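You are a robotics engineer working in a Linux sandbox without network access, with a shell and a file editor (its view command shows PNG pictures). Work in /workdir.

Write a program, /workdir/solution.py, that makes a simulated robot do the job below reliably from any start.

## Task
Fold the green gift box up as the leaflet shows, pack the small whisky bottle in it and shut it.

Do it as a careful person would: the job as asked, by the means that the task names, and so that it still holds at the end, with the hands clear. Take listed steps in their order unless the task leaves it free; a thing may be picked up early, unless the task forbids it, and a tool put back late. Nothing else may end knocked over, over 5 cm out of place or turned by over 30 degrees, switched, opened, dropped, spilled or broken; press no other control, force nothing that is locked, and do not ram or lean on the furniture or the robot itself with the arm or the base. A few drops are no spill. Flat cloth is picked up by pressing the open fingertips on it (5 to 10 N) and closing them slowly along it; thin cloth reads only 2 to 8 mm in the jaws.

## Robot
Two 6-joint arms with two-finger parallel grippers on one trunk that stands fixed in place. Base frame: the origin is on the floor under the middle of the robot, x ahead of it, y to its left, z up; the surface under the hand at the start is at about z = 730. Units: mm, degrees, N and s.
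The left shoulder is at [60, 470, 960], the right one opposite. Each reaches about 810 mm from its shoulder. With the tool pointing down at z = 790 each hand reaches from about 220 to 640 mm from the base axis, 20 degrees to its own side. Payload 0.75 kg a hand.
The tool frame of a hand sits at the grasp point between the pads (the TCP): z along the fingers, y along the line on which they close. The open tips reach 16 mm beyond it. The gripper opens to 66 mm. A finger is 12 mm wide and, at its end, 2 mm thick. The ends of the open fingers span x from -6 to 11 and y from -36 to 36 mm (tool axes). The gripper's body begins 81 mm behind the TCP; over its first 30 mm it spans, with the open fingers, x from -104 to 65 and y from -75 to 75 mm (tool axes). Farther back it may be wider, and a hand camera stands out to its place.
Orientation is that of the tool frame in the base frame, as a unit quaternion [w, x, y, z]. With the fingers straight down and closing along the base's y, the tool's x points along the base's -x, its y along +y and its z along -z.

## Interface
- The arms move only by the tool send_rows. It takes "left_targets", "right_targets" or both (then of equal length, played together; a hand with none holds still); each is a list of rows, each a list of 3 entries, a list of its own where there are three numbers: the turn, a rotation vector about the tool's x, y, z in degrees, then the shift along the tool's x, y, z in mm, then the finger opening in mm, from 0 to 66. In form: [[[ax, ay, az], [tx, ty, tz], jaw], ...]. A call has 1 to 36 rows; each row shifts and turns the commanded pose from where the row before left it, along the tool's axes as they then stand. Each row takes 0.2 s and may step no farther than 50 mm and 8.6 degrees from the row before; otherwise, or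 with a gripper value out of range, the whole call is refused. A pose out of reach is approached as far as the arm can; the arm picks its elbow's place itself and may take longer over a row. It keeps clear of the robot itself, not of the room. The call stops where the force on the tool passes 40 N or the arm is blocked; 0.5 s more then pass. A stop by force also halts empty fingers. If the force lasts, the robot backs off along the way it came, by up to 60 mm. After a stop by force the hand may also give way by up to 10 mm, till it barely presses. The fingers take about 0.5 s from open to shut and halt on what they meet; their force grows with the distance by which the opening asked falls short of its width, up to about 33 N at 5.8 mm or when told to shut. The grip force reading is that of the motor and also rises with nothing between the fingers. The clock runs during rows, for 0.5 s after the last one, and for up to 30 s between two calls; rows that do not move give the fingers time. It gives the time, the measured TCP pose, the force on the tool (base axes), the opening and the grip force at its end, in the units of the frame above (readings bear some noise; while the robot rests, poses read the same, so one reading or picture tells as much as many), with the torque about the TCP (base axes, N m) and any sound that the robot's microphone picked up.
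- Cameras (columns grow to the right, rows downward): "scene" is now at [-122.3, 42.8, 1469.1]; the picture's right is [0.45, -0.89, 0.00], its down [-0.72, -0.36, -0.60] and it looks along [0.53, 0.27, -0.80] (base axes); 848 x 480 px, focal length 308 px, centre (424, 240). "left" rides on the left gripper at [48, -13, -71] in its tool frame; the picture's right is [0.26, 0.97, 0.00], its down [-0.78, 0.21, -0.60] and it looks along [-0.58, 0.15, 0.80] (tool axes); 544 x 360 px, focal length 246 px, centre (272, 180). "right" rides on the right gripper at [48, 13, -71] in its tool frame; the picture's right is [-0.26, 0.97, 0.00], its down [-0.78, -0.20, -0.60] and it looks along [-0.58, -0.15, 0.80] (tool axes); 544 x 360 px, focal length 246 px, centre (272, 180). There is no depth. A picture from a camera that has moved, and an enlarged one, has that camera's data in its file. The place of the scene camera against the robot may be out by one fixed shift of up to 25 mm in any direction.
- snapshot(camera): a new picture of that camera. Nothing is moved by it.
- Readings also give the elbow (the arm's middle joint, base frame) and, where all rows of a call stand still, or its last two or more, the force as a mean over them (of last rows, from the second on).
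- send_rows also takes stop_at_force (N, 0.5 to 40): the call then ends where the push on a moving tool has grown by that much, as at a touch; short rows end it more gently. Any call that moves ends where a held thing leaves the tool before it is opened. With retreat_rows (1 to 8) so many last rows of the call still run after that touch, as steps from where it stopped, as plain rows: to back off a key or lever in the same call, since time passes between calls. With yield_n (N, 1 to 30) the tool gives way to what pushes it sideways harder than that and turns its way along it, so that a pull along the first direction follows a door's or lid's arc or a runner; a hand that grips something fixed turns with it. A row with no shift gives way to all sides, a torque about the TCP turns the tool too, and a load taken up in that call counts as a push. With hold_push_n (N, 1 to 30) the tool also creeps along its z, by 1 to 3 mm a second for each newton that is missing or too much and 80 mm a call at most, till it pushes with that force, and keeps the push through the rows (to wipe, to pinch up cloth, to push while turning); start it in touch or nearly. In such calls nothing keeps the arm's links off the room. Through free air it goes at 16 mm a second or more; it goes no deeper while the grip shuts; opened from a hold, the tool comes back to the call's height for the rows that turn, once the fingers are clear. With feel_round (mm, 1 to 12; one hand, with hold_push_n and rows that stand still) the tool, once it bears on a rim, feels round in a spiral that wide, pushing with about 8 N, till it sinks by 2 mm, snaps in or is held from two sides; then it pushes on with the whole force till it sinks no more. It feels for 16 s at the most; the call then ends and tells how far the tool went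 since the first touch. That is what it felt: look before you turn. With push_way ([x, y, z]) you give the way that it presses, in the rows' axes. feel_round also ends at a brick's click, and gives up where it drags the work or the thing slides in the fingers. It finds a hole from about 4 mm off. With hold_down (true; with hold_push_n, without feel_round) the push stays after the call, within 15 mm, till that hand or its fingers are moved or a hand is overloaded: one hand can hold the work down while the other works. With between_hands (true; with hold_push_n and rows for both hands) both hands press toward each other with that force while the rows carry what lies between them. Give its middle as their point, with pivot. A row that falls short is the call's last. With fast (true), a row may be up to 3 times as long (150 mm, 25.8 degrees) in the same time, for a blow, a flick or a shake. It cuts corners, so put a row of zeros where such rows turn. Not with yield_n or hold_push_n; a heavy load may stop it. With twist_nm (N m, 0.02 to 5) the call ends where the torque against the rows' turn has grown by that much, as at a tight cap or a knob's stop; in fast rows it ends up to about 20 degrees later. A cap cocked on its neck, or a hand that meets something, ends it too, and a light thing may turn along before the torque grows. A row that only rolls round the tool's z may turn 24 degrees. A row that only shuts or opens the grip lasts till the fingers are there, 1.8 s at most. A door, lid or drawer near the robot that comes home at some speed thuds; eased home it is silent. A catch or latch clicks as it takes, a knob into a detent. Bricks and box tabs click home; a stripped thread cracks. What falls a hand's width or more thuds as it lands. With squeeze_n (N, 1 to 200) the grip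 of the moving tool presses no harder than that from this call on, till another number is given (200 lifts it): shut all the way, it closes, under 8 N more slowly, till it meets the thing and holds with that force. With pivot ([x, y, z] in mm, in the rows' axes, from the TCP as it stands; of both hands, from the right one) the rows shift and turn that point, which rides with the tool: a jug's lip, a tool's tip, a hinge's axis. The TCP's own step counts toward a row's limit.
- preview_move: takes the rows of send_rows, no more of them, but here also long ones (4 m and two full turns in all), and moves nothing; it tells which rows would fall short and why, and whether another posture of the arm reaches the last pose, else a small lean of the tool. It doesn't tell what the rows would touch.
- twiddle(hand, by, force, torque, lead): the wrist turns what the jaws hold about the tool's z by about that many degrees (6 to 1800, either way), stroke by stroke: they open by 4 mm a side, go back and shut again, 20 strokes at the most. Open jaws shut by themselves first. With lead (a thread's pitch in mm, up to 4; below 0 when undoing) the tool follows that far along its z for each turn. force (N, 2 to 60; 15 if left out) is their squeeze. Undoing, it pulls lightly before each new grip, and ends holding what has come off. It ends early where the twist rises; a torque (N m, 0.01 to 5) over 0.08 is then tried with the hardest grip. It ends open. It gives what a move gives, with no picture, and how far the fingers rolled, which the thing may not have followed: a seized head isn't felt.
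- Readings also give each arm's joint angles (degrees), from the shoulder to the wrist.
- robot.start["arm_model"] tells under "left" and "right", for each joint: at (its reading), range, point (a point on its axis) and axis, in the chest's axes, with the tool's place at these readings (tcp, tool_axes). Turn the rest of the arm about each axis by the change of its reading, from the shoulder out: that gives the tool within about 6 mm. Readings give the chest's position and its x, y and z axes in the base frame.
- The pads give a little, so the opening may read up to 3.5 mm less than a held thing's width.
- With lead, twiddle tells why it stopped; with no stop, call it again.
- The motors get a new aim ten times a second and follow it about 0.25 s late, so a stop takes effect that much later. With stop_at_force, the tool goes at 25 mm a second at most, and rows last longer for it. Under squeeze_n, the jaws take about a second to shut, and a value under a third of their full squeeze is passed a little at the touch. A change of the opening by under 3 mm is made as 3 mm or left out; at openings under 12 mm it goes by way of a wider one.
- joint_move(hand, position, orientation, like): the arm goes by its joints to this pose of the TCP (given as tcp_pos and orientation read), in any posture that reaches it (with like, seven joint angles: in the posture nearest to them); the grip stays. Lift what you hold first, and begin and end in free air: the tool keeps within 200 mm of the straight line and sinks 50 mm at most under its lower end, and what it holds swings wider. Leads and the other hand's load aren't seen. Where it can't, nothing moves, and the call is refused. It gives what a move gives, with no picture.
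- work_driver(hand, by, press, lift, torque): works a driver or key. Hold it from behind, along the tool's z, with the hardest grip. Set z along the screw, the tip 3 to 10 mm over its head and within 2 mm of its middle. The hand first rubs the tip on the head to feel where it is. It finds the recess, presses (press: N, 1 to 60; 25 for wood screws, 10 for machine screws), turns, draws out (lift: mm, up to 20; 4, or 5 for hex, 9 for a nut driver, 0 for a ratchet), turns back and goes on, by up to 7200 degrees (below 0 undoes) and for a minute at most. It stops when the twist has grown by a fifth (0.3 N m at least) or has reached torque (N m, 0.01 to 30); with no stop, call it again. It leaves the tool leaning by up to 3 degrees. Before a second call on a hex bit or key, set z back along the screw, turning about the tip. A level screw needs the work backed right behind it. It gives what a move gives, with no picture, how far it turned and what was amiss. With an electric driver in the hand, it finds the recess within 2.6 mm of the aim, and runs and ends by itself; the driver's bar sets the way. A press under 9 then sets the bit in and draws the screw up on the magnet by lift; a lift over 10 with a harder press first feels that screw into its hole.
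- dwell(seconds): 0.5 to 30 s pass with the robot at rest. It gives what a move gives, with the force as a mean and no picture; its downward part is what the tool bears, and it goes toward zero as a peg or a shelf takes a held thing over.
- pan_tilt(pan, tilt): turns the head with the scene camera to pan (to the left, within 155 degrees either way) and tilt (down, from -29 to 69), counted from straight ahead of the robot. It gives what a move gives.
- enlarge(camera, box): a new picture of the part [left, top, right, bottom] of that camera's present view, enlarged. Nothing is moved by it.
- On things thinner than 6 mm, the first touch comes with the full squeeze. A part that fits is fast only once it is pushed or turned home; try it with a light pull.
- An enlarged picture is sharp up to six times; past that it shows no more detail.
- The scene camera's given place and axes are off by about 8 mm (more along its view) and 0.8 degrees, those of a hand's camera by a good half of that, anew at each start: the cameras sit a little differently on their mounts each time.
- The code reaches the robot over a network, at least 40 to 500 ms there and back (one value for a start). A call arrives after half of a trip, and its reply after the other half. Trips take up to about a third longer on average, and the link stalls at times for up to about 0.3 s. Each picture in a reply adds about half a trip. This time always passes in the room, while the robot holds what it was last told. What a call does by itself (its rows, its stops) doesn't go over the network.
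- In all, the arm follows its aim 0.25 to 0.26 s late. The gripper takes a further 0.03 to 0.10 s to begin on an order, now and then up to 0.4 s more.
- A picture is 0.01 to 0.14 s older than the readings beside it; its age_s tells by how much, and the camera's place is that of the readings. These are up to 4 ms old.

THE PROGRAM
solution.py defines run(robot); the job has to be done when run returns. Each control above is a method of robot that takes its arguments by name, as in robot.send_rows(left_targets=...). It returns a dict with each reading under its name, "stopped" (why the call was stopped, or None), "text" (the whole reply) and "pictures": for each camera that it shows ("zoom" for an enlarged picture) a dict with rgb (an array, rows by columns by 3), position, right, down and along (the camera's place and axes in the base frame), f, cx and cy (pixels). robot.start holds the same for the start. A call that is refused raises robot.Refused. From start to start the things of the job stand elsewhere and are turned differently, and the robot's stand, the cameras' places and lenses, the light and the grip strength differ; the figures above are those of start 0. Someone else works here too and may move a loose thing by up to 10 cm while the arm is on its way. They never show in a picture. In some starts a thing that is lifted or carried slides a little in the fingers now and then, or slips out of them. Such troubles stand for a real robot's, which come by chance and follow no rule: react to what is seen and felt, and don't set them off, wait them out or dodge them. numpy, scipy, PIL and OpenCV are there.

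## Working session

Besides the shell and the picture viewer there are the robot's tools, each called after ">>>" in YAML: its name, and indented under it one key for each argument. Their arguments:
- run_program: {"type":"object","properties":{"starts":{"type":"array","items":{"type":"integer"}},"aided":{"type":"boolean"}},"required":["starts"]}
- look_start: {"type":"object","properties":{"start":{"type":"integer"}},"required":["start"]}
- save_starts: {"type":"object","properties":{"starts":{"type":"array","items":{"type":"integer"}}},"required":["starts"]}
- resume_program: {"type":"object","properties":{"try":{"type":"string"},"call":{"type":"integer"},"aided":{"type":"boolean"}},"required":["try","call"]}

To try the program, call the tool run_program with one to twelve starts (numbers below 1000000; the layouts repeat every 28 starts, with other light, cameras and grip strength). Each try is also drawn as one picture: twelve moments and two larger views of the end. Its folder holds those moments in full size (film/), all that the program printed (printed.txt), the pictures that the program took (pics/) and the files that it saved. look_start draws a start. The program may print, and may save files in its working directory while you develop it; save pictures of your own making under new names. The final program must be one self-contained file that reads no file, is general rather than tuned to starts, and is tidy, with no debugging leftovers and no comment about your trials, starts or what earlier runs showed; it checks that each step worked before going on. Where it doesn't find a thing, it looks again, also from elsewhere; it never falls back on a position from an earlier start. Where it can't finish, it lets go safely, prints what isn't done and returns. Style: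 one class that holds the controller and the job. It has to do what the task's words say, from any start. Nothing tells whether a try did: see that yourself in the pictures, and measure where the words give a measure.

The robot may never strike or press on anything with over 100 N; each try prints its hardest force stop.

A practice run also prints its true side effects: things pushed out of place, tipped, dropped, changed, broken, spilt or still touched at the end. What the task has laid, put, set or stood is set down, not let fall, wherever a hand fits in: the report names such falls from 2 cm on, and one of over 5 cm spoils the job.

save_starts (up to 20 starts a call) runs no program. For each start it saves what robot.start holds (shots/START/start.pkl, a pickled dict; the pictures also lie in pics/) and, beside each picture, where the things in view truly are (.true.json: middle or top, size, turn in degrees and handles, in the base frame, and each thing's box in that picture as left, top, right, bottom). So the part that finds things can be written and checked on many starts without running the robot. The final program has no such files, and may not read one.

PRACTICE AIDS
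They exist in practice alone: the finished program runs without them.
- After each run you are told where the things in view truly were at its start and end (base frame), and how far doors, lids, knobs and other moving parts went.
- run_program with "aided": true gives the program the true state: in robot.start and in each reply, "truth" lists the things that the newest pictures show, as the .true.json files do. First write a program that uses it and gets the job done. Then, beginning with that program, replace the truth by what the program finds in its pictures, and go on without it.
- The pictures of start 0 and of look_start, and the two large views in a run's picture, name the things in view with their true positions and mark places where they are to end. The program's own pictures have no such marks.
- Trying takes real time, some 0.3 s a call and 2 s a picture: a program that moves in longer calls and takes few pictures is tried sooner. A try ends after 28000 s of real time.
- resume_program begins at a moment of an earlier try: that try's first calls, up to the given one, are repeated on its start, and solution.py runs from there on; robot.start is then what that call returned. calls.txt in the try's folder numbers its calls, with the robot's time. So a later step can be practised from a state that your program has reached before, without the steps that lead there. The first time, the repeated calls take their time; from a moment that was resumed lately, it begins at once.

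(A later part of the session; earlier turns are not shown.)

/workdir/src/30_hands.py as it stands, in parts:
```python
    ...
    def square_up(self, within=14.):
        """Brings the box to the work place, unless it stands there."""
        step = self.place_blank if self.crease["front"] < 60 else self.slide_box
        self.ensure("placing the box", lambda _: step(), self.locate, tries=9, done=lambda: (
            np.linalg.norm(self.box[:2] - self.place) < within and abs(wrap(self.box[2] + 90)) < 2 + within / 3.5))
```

>>> run_program:
  starts: [2,7,9,12,14,18,21,27]
  aided: true

```text
start 2: the program ran to its end; ended at 785 s after 328 calls; force stops 0; side effects: none; picture: runs/056_start2/film.png
truly, at the start (base frame, mm): green gift box middle [421.0, -174.0, 731.0], turned -109.0 degrees; small whisky bottle middle [451.0, 124.0, 796.0], turned 140.0 degrees; green gift box inside top [424.0, -175.0, 732.0], turned -109.0 degrees; green gift box right back ear middle [455.0, -291.0, 731.0], turned to 0.0 degrees (shut 90.0, open 0.0); green gift box right outer wall middle [388.0, -270.0, 731.0], turned to -0.0 degrees (shut 90.0, open 0.0); green gift box right wall top middle [380.0, -293.0, 731.0], turned to 0.0 degrees (shut 90.0, open 0.0); green gift box right inner wall middle [373.0, -314.0, 731.0], turned to 0.0 degrees (shut 90.0, open 0.0); green gift box right lid wing middle [530.0, -304.0, 731.0], turned to 0.0 degrees (shut 90.0, open 0.0); green gift box left front ear middle [387.0, -57.0, 731.0], turned to -0.0 degrees (shut 90.0, open 0.0); green gift box back wall middle [489.0, -197.0, 731.0], turned to -0.0 degrees (shut 90.0, open 0.0); green gift box right front ear middle [322.0, -246.0, 731.0],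 turned to -0.0 degrees (shut 90.0, open 0.0); green gift box lid middle [556.0, -220.0, 731.0], turned to -0.0 degrees (shut 90.0, open 0.0); green gift box left inner wall middle [469.0, -34.0, 731.0], turned to 0.0 degrees (shut 90.0, open 0.0); green gift box left wall top middle [461.0, -56.0, 731.0], turned to 0.0 degrees (shut 90.0, open 0.0); green gift box left outer wall middle [454.0, -78.0, 731.0], turned to -0.0 degrees (shut 90.0, open 0.0); green gift box front wall middle [353.0, -151.0, 731.0], turned to 0.0 degrees (shut 90.0, open 0.0)
truly, at the end (base frame, mm): green gift box middle [405.0, -24.0, 731.0], turned -86.0 degrees; small whisky bottle middle [551.0, 197.0, 744.0], turned 179.0 degrees; green gift box inside top [409.0, -24.0, 732.0], turned -86.0 degrees; brass finial middle [313.0, 330.0, 743.0], turned 90.0 degrees; end post middle [496.0, 305.0, 753.0], turned 90.0 degrees; green gift box right inner wall middle [415.0, -172.0, 731.0], turned to -0.0 degrees (shut 90.0, open 0.0); green gift box right wall top middle [414.0, -149.0, 731.0], turned to -0.0 degrees (shut 90.0, open 0.0); green gift box right front ear middle [342.0, -129.0, 731.0], turned to 0.0 degrees (shut 90.0, open 0.0); green gift box left inner wall middle [394.0, 123.0, 731.0], turned to 0.1 degrees (shut 90.0, open 0.0); green gift box right outer wall middle [412.0, -126.0, 731.0], turned to 0.0 degrees (shut 90.0, open 0.0); brass finial middle [313.0, 400.0, 743.0], turned 90.0 degrees; end post middle [496.0, 385.0, 753.0], turned 90.0 degrees; green gift box left wall top middle [395.0, 101.0, 731.0], turned to -0.1 degrees (shut 90.0, open 0.0); green gift box right back ear middle [482.0, -119.0, 731.0], turned to 0.1 degrees (shut 90.0, open 0.0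); green gift box left outer wall middle [397.0, 77.0, 731.0], turned to 0.3 degrees (shut 90.0, open 0.0); green gift box left front ear middle [327.0, 70.0, 731.0], turned to 0.1 degrees (shut 90.0, open 0.0)
truly, parts that move: green gift box right back ear turns from 90 (shut) to 0 (open) degrees: 0 at the start, 0 to 0.1 on the way, 0.1 at the end; green gift box right outer wall turns from 90 (shut) to 0 (open) degrees: -0 at the start, -0 to -0 on the way, 0 at the end; green gift box right wall top turns from 90 (shut) to 0 (open) degrees: 0 at the start, 0 to 0 on the way, -0 at the end; green gift box right inner wall turns from 90 (shut) to 0 (open) degrees: 0 at the start, 0 to 0 on the way, -0 at the end; green gift box right lid wing turns from 90 (shut) to 0 (open) degrees: 0 at the start, 0 to 0 on the way, 0 at the end; green gift box left front ear turns from 90 (shut) to 0 (open) degrees: -0 at the start, -0 to 0.1 on the way, 0.1 at the end; green gift box back wall turns from 90 (shut) to 0 (open) degrees: -0 at the start, -0 to -0 on the way, 0 at the end; green gift box right front ear turns from 90 (shut) to 0 (open) degrees: -0 at the start, -0 to -0 on the way, 0 at the end

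start 7: the program ran to its end; ended at 132 s after 66 calls; force stops 0; side effects: none; picture: runs/056_start7/film.png
truly, at the start (base frame, mm): green gift box middle [394.0, -163.0, 731.0], turned -25.0 degrees; small whisky bottle middle [400.0, 105.0, 796.0], turned 4.0 degrees; green gift box inside top [395.0, -159.0, 732.0], turned -25.0 degrees; green gift box left lid wing middle [375.0, 6.0, 731.0], turned to 0.0 degrees (shut 90.0, open 0.0); green gift box left back ear middle [333.0, -57.0, 731.0], turned to 0.0 degrees (shut 90.0, open 0.0); green gift box lid middle [454.0, -33.0, 731.0], turned to -0.0 degrees (shut 90.0, open 0.0); green gift box tuck flap middle [482.0, 29.0, 731.0], turned to -0.0 degrees (shut 90.0, open 0.0); green gift box front wall middle [364.0, -228.0, 731.0], turned to 0.0 degrees (shut 90.0, open 0.0); green gift box right front ear middle [455.0, -268.0, 731.0], turned to -0.0 degrees (shut 90.0, open 0.0); green gift box back wall middle [424.0, -97.0, 731.0], turned to -0.0 degrees (shut 90.0, open 0.0); green gift box left wall top middle [280.0, -110.0, 731.0], turned to 0.0 degrees (shut 90.0, open 0.0); green gift box left outer wall middle [301.0, -120.0, 731.0], turned to -0.0 degrees (shut 90.0, open 0.0); green gift box left inner wall middle [259.0, -100.0, 731.0], turned to 0.0 degrees (shut 90.0, open 0.0); green gift box left front ear middle [273.0, -184.0, 731.0], turned to -0.0 degrees (shut 90.0, open 0.0); green gift box right outer wall middle [486.0, -205.0, 731.0], turned to -0.0 degrees (shut 90.0, open 0.0); green gift box right lid wing middle [534.0, -67.0, 731.0], turned to 0.0 degrees (shut 90.0, open 0.0)
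truly, at the end (base frame, mm): green gift box middle [394.0, -163.0, 731.0], turned -25.0 degrees; small whisky bottle middle [447.0, 236.0, 784.0], turned -11.0 degrees; green gift box inside top [395.0, -159.0, 732.0], turned -25.0 degrees; brass finial middle [313.0, 350.0, 743.0], turned 90.0 degrees; brass finial middle [313.0, 280.0, 743.0], turned 90.0 degrees; brass peg middle [335.0, 512.0, 746.0], turned 90.0 degrees; end post middle [496.0, 335.0, 753.0], turned 90.0 degrees; brass peg middle [335.0, 568.0, 746.0], turned 90.0 degrees; green gift box front wall middle [364.0, -228.0, 731.0], turned to 0.0 degrees (shut 90.0, open 0.0); end post middle [496.0, 259.0, 753.0], turned 87.0 degrees; green gift box right front ear middle [455.0, -268.0, 731.0], turned to -0.0 degrees (shut 90.0, open 0.0); tantalus plinth middle [488.0, 540.0, 747.0], turned -90.0 degrees; green gift box left front ear middle [273.0, -184.0, 731.0], turned to -0.0 degrees (shut 90.0, open 0.0); folded red t-shirt middle [452.0, -614.0, 759.0], turned -89.0 degrees; folded red t-shirt middle [469.0, -609.0, 739.0], turned -91.0 degrees; green gift box right outer wall middle [486.0, -205.0, 731.0], turned to -0.0 degrees (shut 90.0, open 0.0)
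truly, parts that move: green gift box left lid wing turns from 90 (shut) to 0 (open) degrees: 0 at the start, 0 to 0 on the way, 0 at the end; green gift box left back ear turns from 90 (shut) to 0 (open) degrees: 0 at the start, 0 to 0 on the way, 0 at the end; green gift box lid turns from 90 (shut) to 0 (open) degrees: -0 at the start, -0 to -0 on the way, -0 at the end; green gift box tuck flap turns from 90 (shut) to 0 (open) degrees: -0 at the start, -0 to -0 on the way, -0 at the end; green gift box front wall turns from 90 (shut) to 0 (open) degrees: 0 at the start, 0 to 0 on the way, 0 at the end; green gift box right front ear turns from 90 (shut) to 0 (open) degrees: -0 at the start, -0 to -0 on the way, -0 at the end; green gift box back wall turns from 90 (shut) to 0 (open) degrees: -0 at the start, -0 to -0 on the way, -0 at the end; green gift box left wall top turns from 90 (shut) to 0 (open) degrees: 0 at the start, 0 to 0 on the way, 0 at the end

start 9: the program ran to its end; ended at 1037 s after 478 calls; force stops 0; side effects: none; picture: runs/056_start9/film.png
truly, at the start (base frame, mm): green gift box middle [315.0, 14.0, 731.0], turned 29.0 degrees; small whisky bottle middle [399.0, 293.0, 796.0], turned 137.0 degrees; green gift box inside top [313.0, 17.0, 732.0], turned 29.0 degrees; green gift box left front ear middle [262.0, -96.0, 731.0], turned to -0.0 degrees (shut 90.0, open 0.0); green gift box left outer wall middle [226.0, -36.0, 731.0], turned to -0.0 degrees (shut 90.0, open 0.0); green gift box front wall middle [350.0, -49.0, 731.0], turned to 0.0 degrees (shut 90.0, open 0.0); green gift box left wall top middle [206.0, -47.0, 731.0], turned to -0.0 degrees (shut 90.0, open 0.0); green gift box left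 inner wall middle [186.0, -59.0, 731.0], turned to -0.0 degrees (shut 90.0, open 0.0); green gift box back wall middle [279.0, 77.0, 731.0], turned to -0.0 degrees (shut 90.0, open 0.0); green gift box right front ear middle [436.0, 1.0, 731.0], turned to -0.0 degrees (shut 90.0, open 0.0); green gift box right outer wall middle [404.0, 64.0, 731.0], turned to -0.0 degrees (shut 90.0, open 0.0); green gift box right wall top middle [424.0, 75.0, 731.0], turned to -0.0 degrees (shut 90.0, open 0.0); green gift box lid middle [245.0, 139.0, 731.0], turned to -0.0 degrees (shut 90.0, open 0.0); green gift box right back ear middle [367.0, 124.0, 731.0], turned to 0.0 degrees (shut 90.0, open 0.0); green gift box right inner wall middle [444.0, 86.0, 731.0], turned to -0.0 degrees (shut 90.0, open 0.0); green gift box right lid wing middle [320.0, 184.0, 731.0], turned to 0.0 degrees (shut 90.0, open 0.0)
truly, at the end (base frame, mm): green gift box left wall top middle [386.0, 90.0, 773.0], turned to 91.9 degrees (shut 90.0, open 0.0); folded red t-shirt middle [402.0, -414.0, 759.0], turned -89.0 degrees; green gift box left outer wall middle [386.0, 92.0, 752.0], turned to 89.3 degrees (shut 90.0, open 0.0); green gift box left lid wing middle [383.0, 84.0, 759.0], turned to 89.6 degrees (shut 90.0, open 0.0); green gift box left inner wall middle [386.0, 87.0, 752.0], turned to 87.1 degrees (shut 90.0, open 0.0); green gift box right wall top middle [390.0, -67.0, 773.0], turned to 88.9 degrees (shut 90.0, open 0.0); folded red t-shirt middle [419.0, -409.0, 739.0], turned -91.0 degrees; green gift box right outer wall middle [390.0, -70.0, 752.0], turned to 89.3 degrees (shut 90.0, open 0.0); green gift box right lid wing middle [387.0, -62.0, 759.0], turned to 88.6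 degrees (shut 90.0, open 0.0); green gift box right inner wall middle [390.0, -65.0, 753.0], turned to 90.2 degrees (shut 90.0, open 0.0); end post middle [446.0, 455.0, 753.0], turned 90.0 degrees; green gift box lid middle [388.0, 11.0, 774.0], turned to 87.8 degrees (shut 90.0, open 0.0); green gift box tuck flap middle [339.0, 10.0, 756.0], turned to 91.6 degrees (shut 90.0, open 0.0); green gift box front wall middle [337.0, 10.0, 752.0], turned to 89.1 degrees (shut 90.0, open 0.0); green gift box back wall middle [438.0, 13.0, 752.0], turned to 91.5 degrees (shut 90.0, open 0.0); brass finial middle [263.0, 480.0, 743.0], turned 90.0 degrees
truly, parts that move: green gift box left front ear turns from 90 (shut) to 0 (open) degrees: -0 at the start, -71.6 to 159.5 on the way, 89.4 at the end; green gift box left outer wall turns from 90 (shut) to 0 (open) degrees: -0 at the start, -0.1 to 90.6 on the way, 89.3 at the end; green gift box front wall turns from 90 (shut) to 0 (open) degrees: 0 at the start, 0 to 161.5 on the way, 89.1 at the end; green gift box left wall top turns from 90 (shut) to 0 (open) degrees: -0 at the start, -0.6 to 103.4 on the way, 91.9 at the end; green gift box left inner wall turns from 90 (shut) to 0 (open) degrees: -0 at the start, -0 to 108.3 on the way, 87.1 at the end; green gift box back wall turns from 90 (shut) to 0 (open) degrees: -0 at the start, -0.1 to 157.2 on the way, 91.5 at the end; green gift box right front ear turns from 90 (shut) to 0 (open) degrees: -0 at the start, -71.6 to 159.1 on the way, 89.4 at the end; green gift box right outer wall turns from 90 (shut) to 0 (open) degrees: -0 at the start, -0.1 to 90 on the way, 89.3 at the end

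start 12: the program ran to its end; ended at 1260 s after 567 calls; force stops 0; side effects: none; picture: runs/056_start12/film.png
truly, at the start (base frame, mm): green gift box middle [342.0, -49.0, 731.0], turned -142.0 degrees; small whisky bottle middle [422.0, 120.0, 796.0], turned -96.0 degrees; green gift box inside top [344.0, -52.0, 732.0], turned -142.0 degrees; end post middle [446.0, 305.0, 753.0], turned 90.0 degrees; green gift box right lid wing middle [361.0, -217.0, 731.0], turned to 0.0 degrees (shut 90.0, open 0.0); green gift box left front ear middle [378.0, 68.0, 731.0], turned to -0.0 degrees (shut 90.0, open 0.0); green gift box right back ear middle [306.0, -165.0, 731.0], turned to 0.0 degrees (shut 90.0, open 0.0); green gift box lid middle [429.0, -162.0, 731.0], turned to -0.0 degrees (shut 90.0, open 0.0); brass finial middle [263.0, 330.0, 743.0], turned 90.0 degrees; green gift box back wall middle [386.0, -106.0, 731.0], turned to -0.0 degrees (shut 90.0, open 0.0); green gift box tuck flap middle [470.0, -216.0, 731.0], turned to -0.0 degrees (shut 90.0, open 0.0); end post middle [446.0, 385.0, 753.0], turned 90.0 degrees; green gift box left inner wall middle [459.0, 42.0, 731.0], turned to 0.0 degrees (shut 90.0, open 0.0); green gift box left wall top middle [441.0, 28.0, 731.0], turned to 0.0 degrees (shut 90.0, open 0.0); green gift box right outer wall middle [261.0, -111.0, 731.0], turned to -0.0 degrees (shut 90.0, open 0.0); green gift box right wall top middle [243.0, -125.0, 731.0], turned to 0.0 degrees (shut 90.0, open 0.0)
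truly, at the end (base frame, mm): green gift box middle [381.0, -5.0, 731.0], turned -90.0 degrees; end post middle [446.0, 305.0, 753.0], turned 90.0 degrees; end post middle [446.0, 385.0, 753.0], turned 90.0 degrees; green gift box right wall top middle [381.0, -83.0, 773.0], turned to 87.6 degrees (shut 90.0, open 0.0); brass finial middle [263.0, 330.0, 743.0], turned 90.0 degrees; green gift box left wall top middle [381.0, 74.0, 773.0], turned to 88.1 degrees (shut 90.0, open 0.0); green gift box right outer wall middle [381.0, -86.0, 752.0], turned to 89.3 degrees (shut 90.0, open 0.0); green gift box right lid wing middle [379.0, -76.0, 758.0], turned to 92.4 degrees (shut 90.0, open 0.0); green gift box right inner wall middle [381.0, -80.0, 753.0], turned to 91.4 degrees (shut 90.0, open 0.0); green gift box left outer wall middle [381.0, 76.0, 752.0], turned to 89.3 degrees (shut 90.0, open 0.0); green gift box left lid wing middle [379.0, 68.0, 758.0], turned to 90.3 degrees (shut 90.0, open 0.0); green gift box left inner wall middle [381.0, 71.0, 753.0], turned to 90.9 degrees (shut 90.0, open 0.0); brass finial middle [263.0, 400.0, 743.0], turned 90.0 degrees; green gift box lid middle [381.0, -5.0, 773.0], turned to 88.8 degrees (shut 90.0, open 0.0); green gift box tuck flap middle [332.0, -5.0, 755.0], turned to 90.7 degrees (shut 90.0, open 0.0); green gift box front wall middle [330.0, -5.0, 752.0], turned to 89.3 degrees (shut 90.0, open 0.0)
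truly, parts that move: green gift box right lid wing turns from 90 (shut) to 0 (open) degrees: 0 at the start, -0.8 to 171.5 on the way, 92.4 at the end; green gift box left front ear turns from 90 (shut) to 0 (open) degrees: -0 at the start, -81.2 to 159 on the way, 89.4 at the end; green gift box right back ear turns from 90 (shut) to 0 (open) degrees: 0 at the start, -30.1 to 161.6 on the way, 89.4 at the end; green gift box lid turns from 90 (shut) to 0 (open) degrees: -0 at the start, -69.1 to 88.8 on the way, 88.8 at the end; green gift box back wall turns from 90 (shut) to 0 (open) degrees: -0 at the start, -0 to 154.4 on the way, 91.2 at the end; green gift box tuck flap turns from 90 (shut) to 0 (open) degrees: -0 at the start, -0 to 114.7 on the way, 90.7 at the end; green gift box left inner wall turns from 90 (shut) to 0 (open) degrees: 0 at the start, 0 to 108.5 on the way, 90.9 at the end; green gift box left wall top turns from 90 (shut) to 0 (open) degrees: 0 at the start, -0.4 to 102.9 on the way, 88.1 at the end

start 14: the program ran to its end; ended at 1204 s after 651 calls; force stops 0; side effects: none; picture: runs/056_start14/film.png
truly, at the start (base frame, mm): green gift box middle [403.0, -52.0, 731.0], turned -167.0 degrees; small whisky bottle middle [463.0, 115.0, 796.0], turned -65.0 degrees; green gift box inside top [404.0, -56.0, 732.0], turned -167.0 degrees; green gift box back wall middle [419.0, -122.0, 731.0], turned to -0.0 degrees (shut 90.0, open 0.0); green gift box lid middle [434.0, -192.0, 731.0], turned to -0.0 degrees (shut 90.0, open 0.0); green gift box right back ear middle [321.0, -142.0, 731.0], turned to 0.0 degrees (shut 90.0, open 0.0); green gift box right lid wing middle [349.0, -213.0, 731.0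], turned to 0.0 degrees (shut 90.0, open 0.0); green gift box right outer wall middle [304.0, -74.0, 731.0], turned to -0.0 degrees (shut 90.0, open 0.0); green gift box tuck flap middle [449.0, -258.0, 731.0], turned to -0.0 degrees (shut 90.0, open 0.0); green gift box right wall top middle [281.0, -79.0, 731.0], turned to 0.0 degrees (shut 90.0, open 0.0); green gift box left lid wing middle [520.0, -175.0, 731.0], turned to 0.0 degrees (shut 90.0, open 0.0); green gift box left back ear middle [516.0, -99.0, 731.0], turned to 0.0 degrees (shut 90.0, open 0.0); green gift box right inner wall middle [259.0, -84.0, 731.0], turned to 0.0 degrees (shut 90.0, open 0.0); green stopper middle [313.0, 745.0, 764.0], turned 90.0 degrees; green gift box left outer wall middle [503.0, -30.0, 731.0], turned to -0.0 degrees (shut 90.0, open 0.0); green gift box front wall middle [388.0, 18.0, 731.0], turned to 0.0 degrees (shut 90.0, open 0.0)
truly, at the end (base frame, mm): green gift box middle [415.0, -69.0, 731.0], turned -99.0 degrees; small whisky bottle middle [553.0, 199.0, 744.0], turned 0.0 degrees; green gift box inside top [419.0, -69.0, 732.0], turned -99.0 degrees; green gift box right lid wing middle [462.0, -165.0, 825.0], turned to 1.1 degrees (shut 90.0, open 0.0); green gift box right wall top middle [399.0, -174.0, 767.0], turned to 32.4 degrees (shut 90.0, open 0.0); green gift box right inner wall middle [402.0, -156.0, 777.0], turned to 73.0 degrees (shut 90.0, open 0.0); green gift box right outer wall middle [401.0, -162.0, 748.0], turned to 51.9 degrees (shut 90.0, open 0.0); green gift box tuck flap middle [483.0, -80.0, 890.0], turned to 0.1 degrees (shut 90.0, open 0.0); green gift box right front ear middle [373.0, -143.0, 751.0], turned to 86.1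 degrees (shut 90.0, open 0.0); green gift box right back ear middle [434.0, -152.0, 753.0], turned to 88.1 degrees (shut 90.0, open 0.0); brass finial middle [313.0, 330.0, 743.0], turned 90.0 degrees; end post middle [496.0, 305.0, 753.0], turned 90.0 degrees; green gift box lid middle [476.0, -78.0, 822.0], turned to -0.4 degrees (shut 90.0, open 0.0); brass finial middle [313.0, 400.0, 743.0], turned 90.0 degrees; end post middle [496.0, 385.0, 753.0], turned 90.0 degrees; green gift box front wall middle [364.0, -61.0, 752.0], turned to 88.6 degrees (shut 90.0, open 0.0)
truly, parts that move: green gift box back wall turns from 90 (shut) to 0 (open) degrees: -0 at the start, -0.1 to 148.5 on the way, 83.9 at the end; green gift box lid turns from 90 (shut) to 0 (open) degrees: -0 at the start, -0.5 to 3.2 on the way, -0.4 at the end; green gift box right back ear turns from 90 (shut) to 0 (open) degrees: 0 at the start, -16.4 to 162.4 on the way, 88.1 at the end; green gift box right lid wing turns from 90 (shut) to 0 (open) degrees: 0 at the start, 0 to 8.9 on the way, 1.1 at the end; green gift box right outer wall turns from 90 (shut) to 0 (open) degrees: -0 at the start, -1 to 90.4 on the way, 51.9 at the end; green gift box tuck flap turns from 90 (shut) to 0 (open) degrees: -0 at the start, -0 to 0.1 on the way, 0.1 at the end; green gift box right wall top turns from 90 (shut) to 0 (open) degrees: 0 at the start, -0.3 to 64 on the way, 32.4 at the end; green gift box left lid wing turns from 90 (shut) to 0 (open) degrees: 0 at the start, 0 to 1.4 on the way, 1 at the end

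start 18: the program ran to its end; ended at 1031 s after 446 calls; force stops 0; side effects: none; picture: runs/056_start18/film.png
truly, at the start (base frame, mm): green gift box middle [377.0, 49.0, 731.0], turned -51.0 degrees; small whisky bottle middle [440.0, 269.0, 796.0], turned 50.0 degrees; green gift box inside top [381.0, 52.0, 732.0], turned -51.0 degrees; end post middle [496.0, 455.0, 753.0], turned 90.0 degrees; brass finial middle [313.0, 480.0, 743.0], turned 90.0 degrees; end post middle [496.0, 535.0, 753.0], turned 90.0 degrees; green gift box right front ear middle [386.0, -73.0, 731.0], turned to -0.0 degrees (shut 90.0, open 0.0); brass finial middle [313.0, 550.0, 743.0], turned 90.0 degrees; green gift box front wall middle [322.0, 4.0, 731.0], turned to 0.0 degrees (shut 90.0, open 0.0); green gift box left lid wing middle [435.0, 209.0, 731.0], turned to 0.0 degrees (shut 90.0, open 0.0); green gift box right outer wall middle [442.0, -30.0, 731.0], turned to -0.0 degrees (shut 90.0, open 0.0); green gift box right wall top middle [457.0, -48.0, 731.0], turned to 0.0 degrees (shut 90.0, open 0.0); green gift box right inner wall middle [471.0, -66.0, 731.0], turned to 0.0 degrees (shut 90.0, open 0.0); green gift box left back ear middle [369.0, 171.0, 731.0], turned to 0.0 degrees (shut 90.0, open 0.0); green gift box right back ear middle [495.0, 16.0, 731.0], turned to 0.0 degrees (shut 90.0, open 0.0); green gift box left front ear middle [260.0, 82.0, 731.0], turned to -0.0 degrees (shut 90.0, open 0.0)
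truly, at the end (base frame, mm): green gift box middle [387.0, 71.0, 731.0], turned -91.0 degrees; small whisky bottle middle [556.0, 304.0, 744.0], turned 1.0 degrees; green gift box inside top [391.0, 71.0, 732.0], turned -91.0 degrees; green gift box left lid wing middle [454.0, 157.0, 824.0], turned to 1.3 degrees (shut 90.0, open 0.0); green gift box tuck flap middle [465.0, 70.0, 888.0], turned to 0.0 degrees (shut 90.0, open 0.0); green gift box left inner wall middle [389.0, 219.0, 731.0], turned to 0.1 degrees (shut 90.0, open 0.0); green gift box left front ear middle [358.0, 151.0, 751.0], turned to 86.7 degrees (shut 90.0, open 0.0); green gift box left wall top middle [388.0, 196.0, 731.0], turned to -0.1 degrees (shut 90.0, open 0.0); green gift box left back ear middle [421.0, 151.0, 754.0], turned to 84.0 degrees (shut 90.0, open 0.0); green gift box left outer wall middle [388.0, 173.0, 731.0], turned to 0.3 degrees (shut 90.0, open 0.0); green gift box lid middle [453.0, 70.0, 822.0], turned to -0.6 degrees (shut 90.0, open 0.0); folded red t-shirt middle [452.0, -414.0, 759.0], turned -89.0 degrees; green gift box front wall middle [335.0, 71.0, 752.0], turned to 88.2 degrees (shut 90.0, open 0.0); folded red t-shirt middle [469.0, -409.0, 739.0], turned -91.0 degrees; green gift box right lid wing middle [452.0, -17.0, 824.0], turned to 3.8 degrees (shut 90.0, open 0.0); green gift box right wall top middle [386.0, -36.0, 767.0], turned to 39.8 degrees (shut 90.0, open 0.0)
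truly, parts that move: green gift box right front ear turns from 90 (shut) to 0 (open) degrees: -0 at the start, -71.1 to 163.1 on the way, 85.9 at the end; green gift box front wall turns from 90 (shut) to 0 (open) degrees: 0 at the start, 0 to 161.7 on the way, 88.2 at the end; green gift box left lid wing turns from 90 (shut) to 0 (open) degrees: 0 at the start, -0.3 to 1.4 on the way, 1.3 at the end; green gift box right outer wall turns from 90 (shut) to 0 (open) degrees: -0 at the start, -0.1 to 90.2 on the way, 51.9 at the end; green gift box right wall top turns from 90 (shut) to 0 (open) degrees: 0 at the start, -1.4 to 73.2 on the way, 39.8 at the end; green gift box right inner wall turns from 90 (shut) to 0 (open) degrees: 0 at the start, -1.3 to 117.9 on the way, 70 at the end; green gift box left back ear turns from 90 (shut) to 0 (open) degrees: 0 at the start, -21.9 to 161.6 on the way, 84 at the end; green gift box right back ear turns from 90 (shut) to 0 (open) degrees: 0 at the start, -21.9 to 160.6 on the way, 86.1 at the end

start 21: the program ran to its end; ended at 1438 s after 567 calls; force stops 1, the hardest at 46 N; side effects: none; picture: runs/056_start21/film.png
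truly, at the start (base frame, mm): green gift box middle [348.0, -166.0, 731.0], turned -125.0 degrees; small whisky bottle middle [363.0, 33.0, 796.0], turned 7.0 degrees; green gift box inside top [351.0, -169.0, 732.0], turned -125.0 degrees; green gift box right back ear middle [349.0, -289.0, 731.0], turned to 0.0 degrees (shut 90.0, open 0.0); green gift box right lid wing middle [418.0, -321.0, 731.0], turned to 0.0 degrees (shut 90.0, open 0.0); green gift box left front ear middle [346.0, -44.0, 731.0], turned to -0.0 degrees (shut 90.0, open 0.0); green gift box right inner wall middle [264.0, -288.0, 731.0], turned to 0.0 degrees (shut 90.0, open 0.0); green gift box right wall top middle [277.0, -270.0, 731.0], turned to 0.0 degrees (shut 90.0, open 0.0); green gift box right outer wall middle [290.0, -250.0, 731.0], turned to -0.0 degrees (shut 90.0, open 0.0); green gift box front wall middle [289.0, -126.0, 731.0], turned to 0.0 degrees (shut 90.0, open 0.0); green gift box left outer wall middle [406.0, -82.0, 731.0], turned to -0.0 degrees (shut 90.0, open 0.0); green gift box left wall top middle [419.0, -63.0, 731.0], turned to 0.0 degrees (shut 90.0, open 0.0); green gift box back wall middle [407.0, -207.0, 731.0], turned to -0.0 degrees (shut 90.0, open 0.0); green gift box lid middle [465.0, -247.0, 731.0], turned to -0.0 degrees (shut 90.0, open 0.0); green gift box left inner wall middle [432.0, -45.0, 731.0], turned to 0.0 degrees (shut 90.0, open 0.0); green gift box tuck flap middle [521.0, -286.0, 731.0], turned to -0.0 degrees (shut 90.0, open 0.0)
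truly, at the end (base frame, mm): green gift box middle [381.0, 8.0, 731.0], turned -91.0 degrees; green gift box inside top [385.0, 8.0, 732.0], turned -91.0 degrees; end post middle [405.0, 281.0, 753.0], turned 110.0 degrees; end post middle [446.0, 335.0, 753.0], turned 90.0 degrees; brass finial middle [263.0, 280.0, 743.0], turned 90.0 degrees; green gift box left wall top middle [382.0, 86.0, 773.0], turned to 87.7 degrees (shut 90.0, open 0.0); brass finial middle [263.0, 350.0, 743.0], turned 90.0 degrees; green gift box right wall top middle [380.0, -71.0, 773.0], turned to 96.3 degrees (shut 90.0, open 0.0); green gift box left outer wall middle [382.0, 89.0, 752.0], turned to 89.3 degrees (shut 90.0, open 0.0); green gift box left inner wall middle [382.0, 84.0, 753.0], turned to 91.3 degrees (shut 90.0, open 0.0); green gift box left lid wing middle [380.0, 79.0, 756.0], turned to 93.8 degrees (shut 90.0, open 0.0); green gift box right outer wall middle [380.0, -73.0, 752.0], turned to 89.4 degrees (shut 90.0, open 0.0); green gift box right lid wing middle [378.0, -64.0, 756.0], turned to 91.6 degrees (shut 90.0, open 0.0); green gift box right inner wall middle [380.0, -68.0, 752.0], turned to 82.7 degrees (shut 90.0, open 0.0); green gift box lid middle [381.0, 8.0, 771.0], turned to 90.8 degrees (shut 90.0, open 0.0); green gift box front wall middle [330.0, 8.0, 752.0], turned to 89.2 degrees (shut 90.0, open 0.0)
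truly, parts that move: green gift box right back ear turns from 90 (shut) to 0 (open) degrees: 0 at the start, -39.8 to 162.5 on the way, 89.4 at the end; green gift box right lid wing turns from 90 (shut) to 0 (open) degrees: 0 at the start, -1.2 to 172 on the way, 91.6 at the end; green gift box left front ear turns from 90 (shut) to 0 (open) degrees: -0 at the start, -77.8 to 159.2 on the way, 89.4 at the end; green gift box right inner wall turns from 90 (shut) to 0 (open) degrees: 0 at the start, -0.2 to 107.1 on the way, 82.7 at the end; green gift box right wall top turns from 90 (shut) to 0 (open) degrees: 0 at the start, -0.3 to 102.3 on the way, 96.3 at the end; green gift box right outer wall turns from 90 (shut) to 0 (open) degrees: -0 at the start, -0.3 to 90.4 on the way, 89.4 at the end; green gift box front wall turns from 90 (shut) to 0 (open) degrees: 0 at the start, 0 to 163.4 on the way, 89.2 at the end; green gift box left outer wall turns from 90 (shut) to 0 (open) degrees: -0 at the start, -0.1 to 90.1 on the way, 89.3 at the end

start 27: the program ran to its end; ended at 1514 s after 821 calls; force stops 1, the hardest at 40 N; side effects: none; picture: runs/056_start27/film.png
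truly, at the start (base frame, mm): green gift box middle [431.0, -166.0, 731.0], turned 26.0 degrees; small whisky bottle middle [455.0, 108.0, 796.0], turned 71.0 degrees; green gift box inside top [429.0, -162.0, 732.0], turned 26.0 degrees; green stopper middle [363.0, 745.0, 764.0], turned 90.0 degrees; brass peg middle [385.0, 618.0, 746.0], turned 90.0 degrees; brass peg middle [385.0, 562.0, 746.0], turned 90.0 degrees; red stopper middle [363.0, 805.0, 764.0], turned 90.0 degrees; green gift box left front ear middle [371.0, -272.0, 731.0], turned to -0.0 degrees (shut 90.0, open 0.0); green gift box left wall top middle [318.0, -220.0, 731.0], turned to -0.0 degrees (shut 90.0, open 0.0); green gift box left outer wall middle [339.0, -210.0, 731.0], turned to -0.0 degrees (shut 90.0, open 0.0); green gift box left inner wall middle [297.0, -229.0, 731.0], turned to -0.0 degrees (shut 90.0, open 0.0); red decanter middle [453.0, 840.0, 797.0], turned 90.0 degrees; green gift box front wall middle [462.0, -230.0, 731.0], turned to 0.0 degrees (shut 90.0, open 0.0); tantalus plinth middle [538.0, 590.0, 747.0], turned -90.0 degrees; blue stopper middle [363.0, 865.0, 764.0], turned 90.0 degrees; green gift box left back ear middle [310.0, -145.0, 731.0], turned to 0.0 degrees (shut 90.0, open 0.0)
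truly, at the end (base frame, mm): green gift box middle [418.0, -66.0, 731.0], turned -101.0 degrees; small whisky bottle middle [556.0, 204.0, 744.0], turned -180.0 degrees; green gift box inside top [422.0, -66.0, 732.0], turned -101.0 degrees; green gift box right lid wing middle [461.0, -163.0, 825.0], turned to 1.2 degrees (shut 90.0, open 0.0); green gift box right inner wall middle [401.0, -152.0, 777.0], turned to 73.4 degrees (shut 90.0, open 0.0); green gift box right wall top middle [397.0, -170.0, 767.0], turned to 32.4 degrees (shut 90.0, open 0.0); green gift box tuck flap middle [486.0, -79.0, 890.0], turned to 0.1 degrees (shut 90.0, open 0.0); brass finial middle [363.0, 330.0, 743.0], turned 90.0 degrees; green gift box right outer wall middle [400.0, -158.0, 748.0], turned to 52.0 degrees (shut 90.0, open 0.0); green gift box right front ear middle [375.0, -137.0, 750.0], turned to 88.5 degrees (shut 90.0, open 0.0); green gift box right back ear middle [434.0, -150.0, 753.0], turned to 87.0 degrees (shut 90.0, open 0.0); green gift box lid middle [478.0, -78.0, 822.0], turned to -0.3 degrees (shut 90.0, open 0.0); brass finial middle [363.0, 400.0, 743.0], turned 90.0 degrees; end post middle [546.0, 305.0, 753.0], turned 90.0 degrees; green gift box front wall middle [369.0, -56.0, 752.0], turned to 91.9 degrees (shut 90.0, open 0.0); end post middle [546.0, 385.0, 753.0], turned 90.0 degrees
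truly, parts that move: green gift box left front ear turns from 90 (shut) to 0 (open) degrees: -0 at the start, -79.5 to 158.4 on the way, 81.5 at the end; green gift box left wall top turns from 90 (shut) to 0 (open) degrees: -0 at the start, -0.4 to 0.5 on the way, 0.3 at the end; green gift box left outer wall turns from 90 (shut) to 0 (open) degrees: -0 at the start, -1 to 2.2 on the way, 0.1 at the end; green gift box left inner wall turns from 90 (shut) to 0 (open) degrees: -0 at the start, -0 to 0.4 on the way, 0.3 at the end; green gift box front wall turns from 90 (shut) to 0 (open) degrees: 0 at the start, 0 to 164.4 on the way, 91.9 at the end; green gift box left back ear turns from 90 (shut) to 0 (open) degrees: 0 at the start, -18.2 to 162.6 on the way, 83.2 at the end; green gift box lid turns from 90 (shut) to 0 (open) degrees: -0 at the start, -0.5 to 2.7 on the way, -0.3 at the end; green gift box right lid wing turns from 90 (shut) to 0 (open) degrees: 0 at the start, -0.6 to 7.8 on the way, 1.2 at the end
```

```bash
cd /workdir
for s in 2 7 9 12 14 18 21 27; do echo "--- $s: $(grep -c . runs/056_start$s/log.txt)"; grep -E "==|END|^[a-z].*: |!!" runs/056_start$s/log.txt | grep -v "^cal" | sed -E 's/^#([0-9]+) == /\1:/; s/placing the box/P/; s/(right|left) front ear and (right|left) back ear/\1 ears/' | cut -c1-110 | tr '\n' '|'; echo; done
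```

```text
--- 2: 153
36:laying the bottle by 0|63:P 0|72:P 1|117:front 0|front: no finger got under the front wall|173:front 1|front: no finger got under the front wall|223:front 2|front: no finger got under the front wall|278:front 3|front: no finger got under the front wall|END FAILED raise_walls front did not come right|
--- 7: 7
33:laying the bottle by 0|laying the bottle by: the bottle is not in the hand|END FAILED prepare the bottle is not to be seen|
--- 9: 193
36:laying the bottle by 0|63:P 0|75:P 1|90:P 2|105:P 3|149:front 0|200:back 0|224:back 0|250:right ears 0|250:P 0|288:left ears 0|314:the right side wall 0|  !! 327 heard: click|336:the left side wall 0|  !! 349 heard: click|361:right wing 0|361:P 0|395:left wing 0|418:lid and tuck 0|436:packing the bottle 0|453:lid 0|END OK 478 t 1036.2 {'rw': 89, 'tuck': 92, 'lid': 88, 'rbe': 89, 'lfe': 89, 'back': 92, 'lw': 90, 'ro': 89, 'r|
--- 12: 245
33:laying the bottle by 0|62:P 0|72:P 1|90:P 2|133:front 0|front: no finger got under the front wall|181:front 1|front: no finger got under the front wall|232:front 2|232:P 0|279:back 0|303:back 0|328:right ears 0|328:P 0|364:left ears 0|391:the right side wall 0|  !! 404 heard: click|413:the left side wall 0|413:P 0|  !! 439 heard: click|451:right wing 0|451:P 0|486:left wing 0|505:lid and tuck 0|524:packing the bottle 0|540:lid 0|END OK 567 t 1258.8 {'rw': 92, 'tuck': 91, 'rbe': 89, 'lid': 89, 'ri': 91, 'back': 91, 'rt': 88, 'ro': 89, 'lw|
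--- 14: 250
36:laying the bottle by 0|64:P 0|76:P 1|92:P 2|108:P 3|152:front 0|203:back 0|228:back 0|251:right ears 0|285:left ears 0|315:the right side wall 0|315:P 0|359:the right side wall 1|393:the right side wall 2|393:P 0|406:P 1|419:P 2|432:P 3|445:P 4|458:P 5|471:P 6|484:P 7|497:P 8|the right side wall: P did not come right|513:the right side wall 3|513:P 0|526:P 1|539:P 2|555:P 3|568:P 4|584:P 5|600:P 6|616:P 7|632:P 8|the right side wall: P did not come right|END FAILED roll_sides the right side wall did not come right|
--- 18: 183
57:laying the bottle by 0|83:P 0|100:P 1|142:front 0|176:back 0|202:back 0|229:right ears 0|257:left ears 0|257:P 0|296:the right side wall 0|331:the right side wall 1|365:the right side wall 2|365:P 0|411:the right side wall 3|END FAILED roll_sides the right side wall did not come right|
--- 21: 235
33:laying the bottle by 0|64:P 0|73:P 1|88:P 2|133:front 0|front: no finger got under the front wall|183:front 1|228:back 0|255:back 0|255:P 0|289:right ears 0|289:P 0|331:left ears 0|357:the right side wall 0|  !! 375 heard: click|384:the left side wall 0|  !! stopped 391 stopped in row 26 (left hand): the force on the tool passed its limit at 46 N (the readings a|the left side wall: stopped in row 26 (left hand): the force on the tool passed its limit at 46 N (the reading|400:the left side wall 1|  !! 420 heard: click|432:right wing 0|432:P 0|472:left wing 0|493:lid and tuck 0|512:packing the bottle 0|512:P 0|542:lid 0|END OK 567 t 1435.3 {'rbe': 89, 'rw': 92, 'ri': 83, 'rt': 96, 'ro': 89, 'lid': 91, 'back': 91, 'tuck': 89, 'rf|
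--- 27: 302
84:laying the bottle by 0|115:P 0|126:P 1|143:P 2|158:P 3|174:P 4|221:front 0|front: no finger got under the front wall|270:front 1|318:front 2|318:P 0|364:back 0|387:back 0|415:right ears 0|444:left ears 0|444:P 0|480:the right side wall 0|514:the right side wall 1|545:the right side wall 2|545:P 0|558:P 1|571:P 2|584:P 3|597:P 4|610:P 5|623:P 6|639:P 7|655:P 8|the right side wall: P did not come right|674:the right side wall 3|674:P 0|690:P 1|706:P 2|722:P 3|738:P 4|754:P 5|770:P 6|786:P 7|802:P 8|  !! stopped 811 stopped in row 11 (right hand): the force on the tool passed its limit at 40 N (the readings |P: stopped in row 11 (right hand): the force on the tool passed its limit at 40 N (the readings are from after|the right side wall: P did not come right|END FAILED roll_sides the right side wall did not come right|
```

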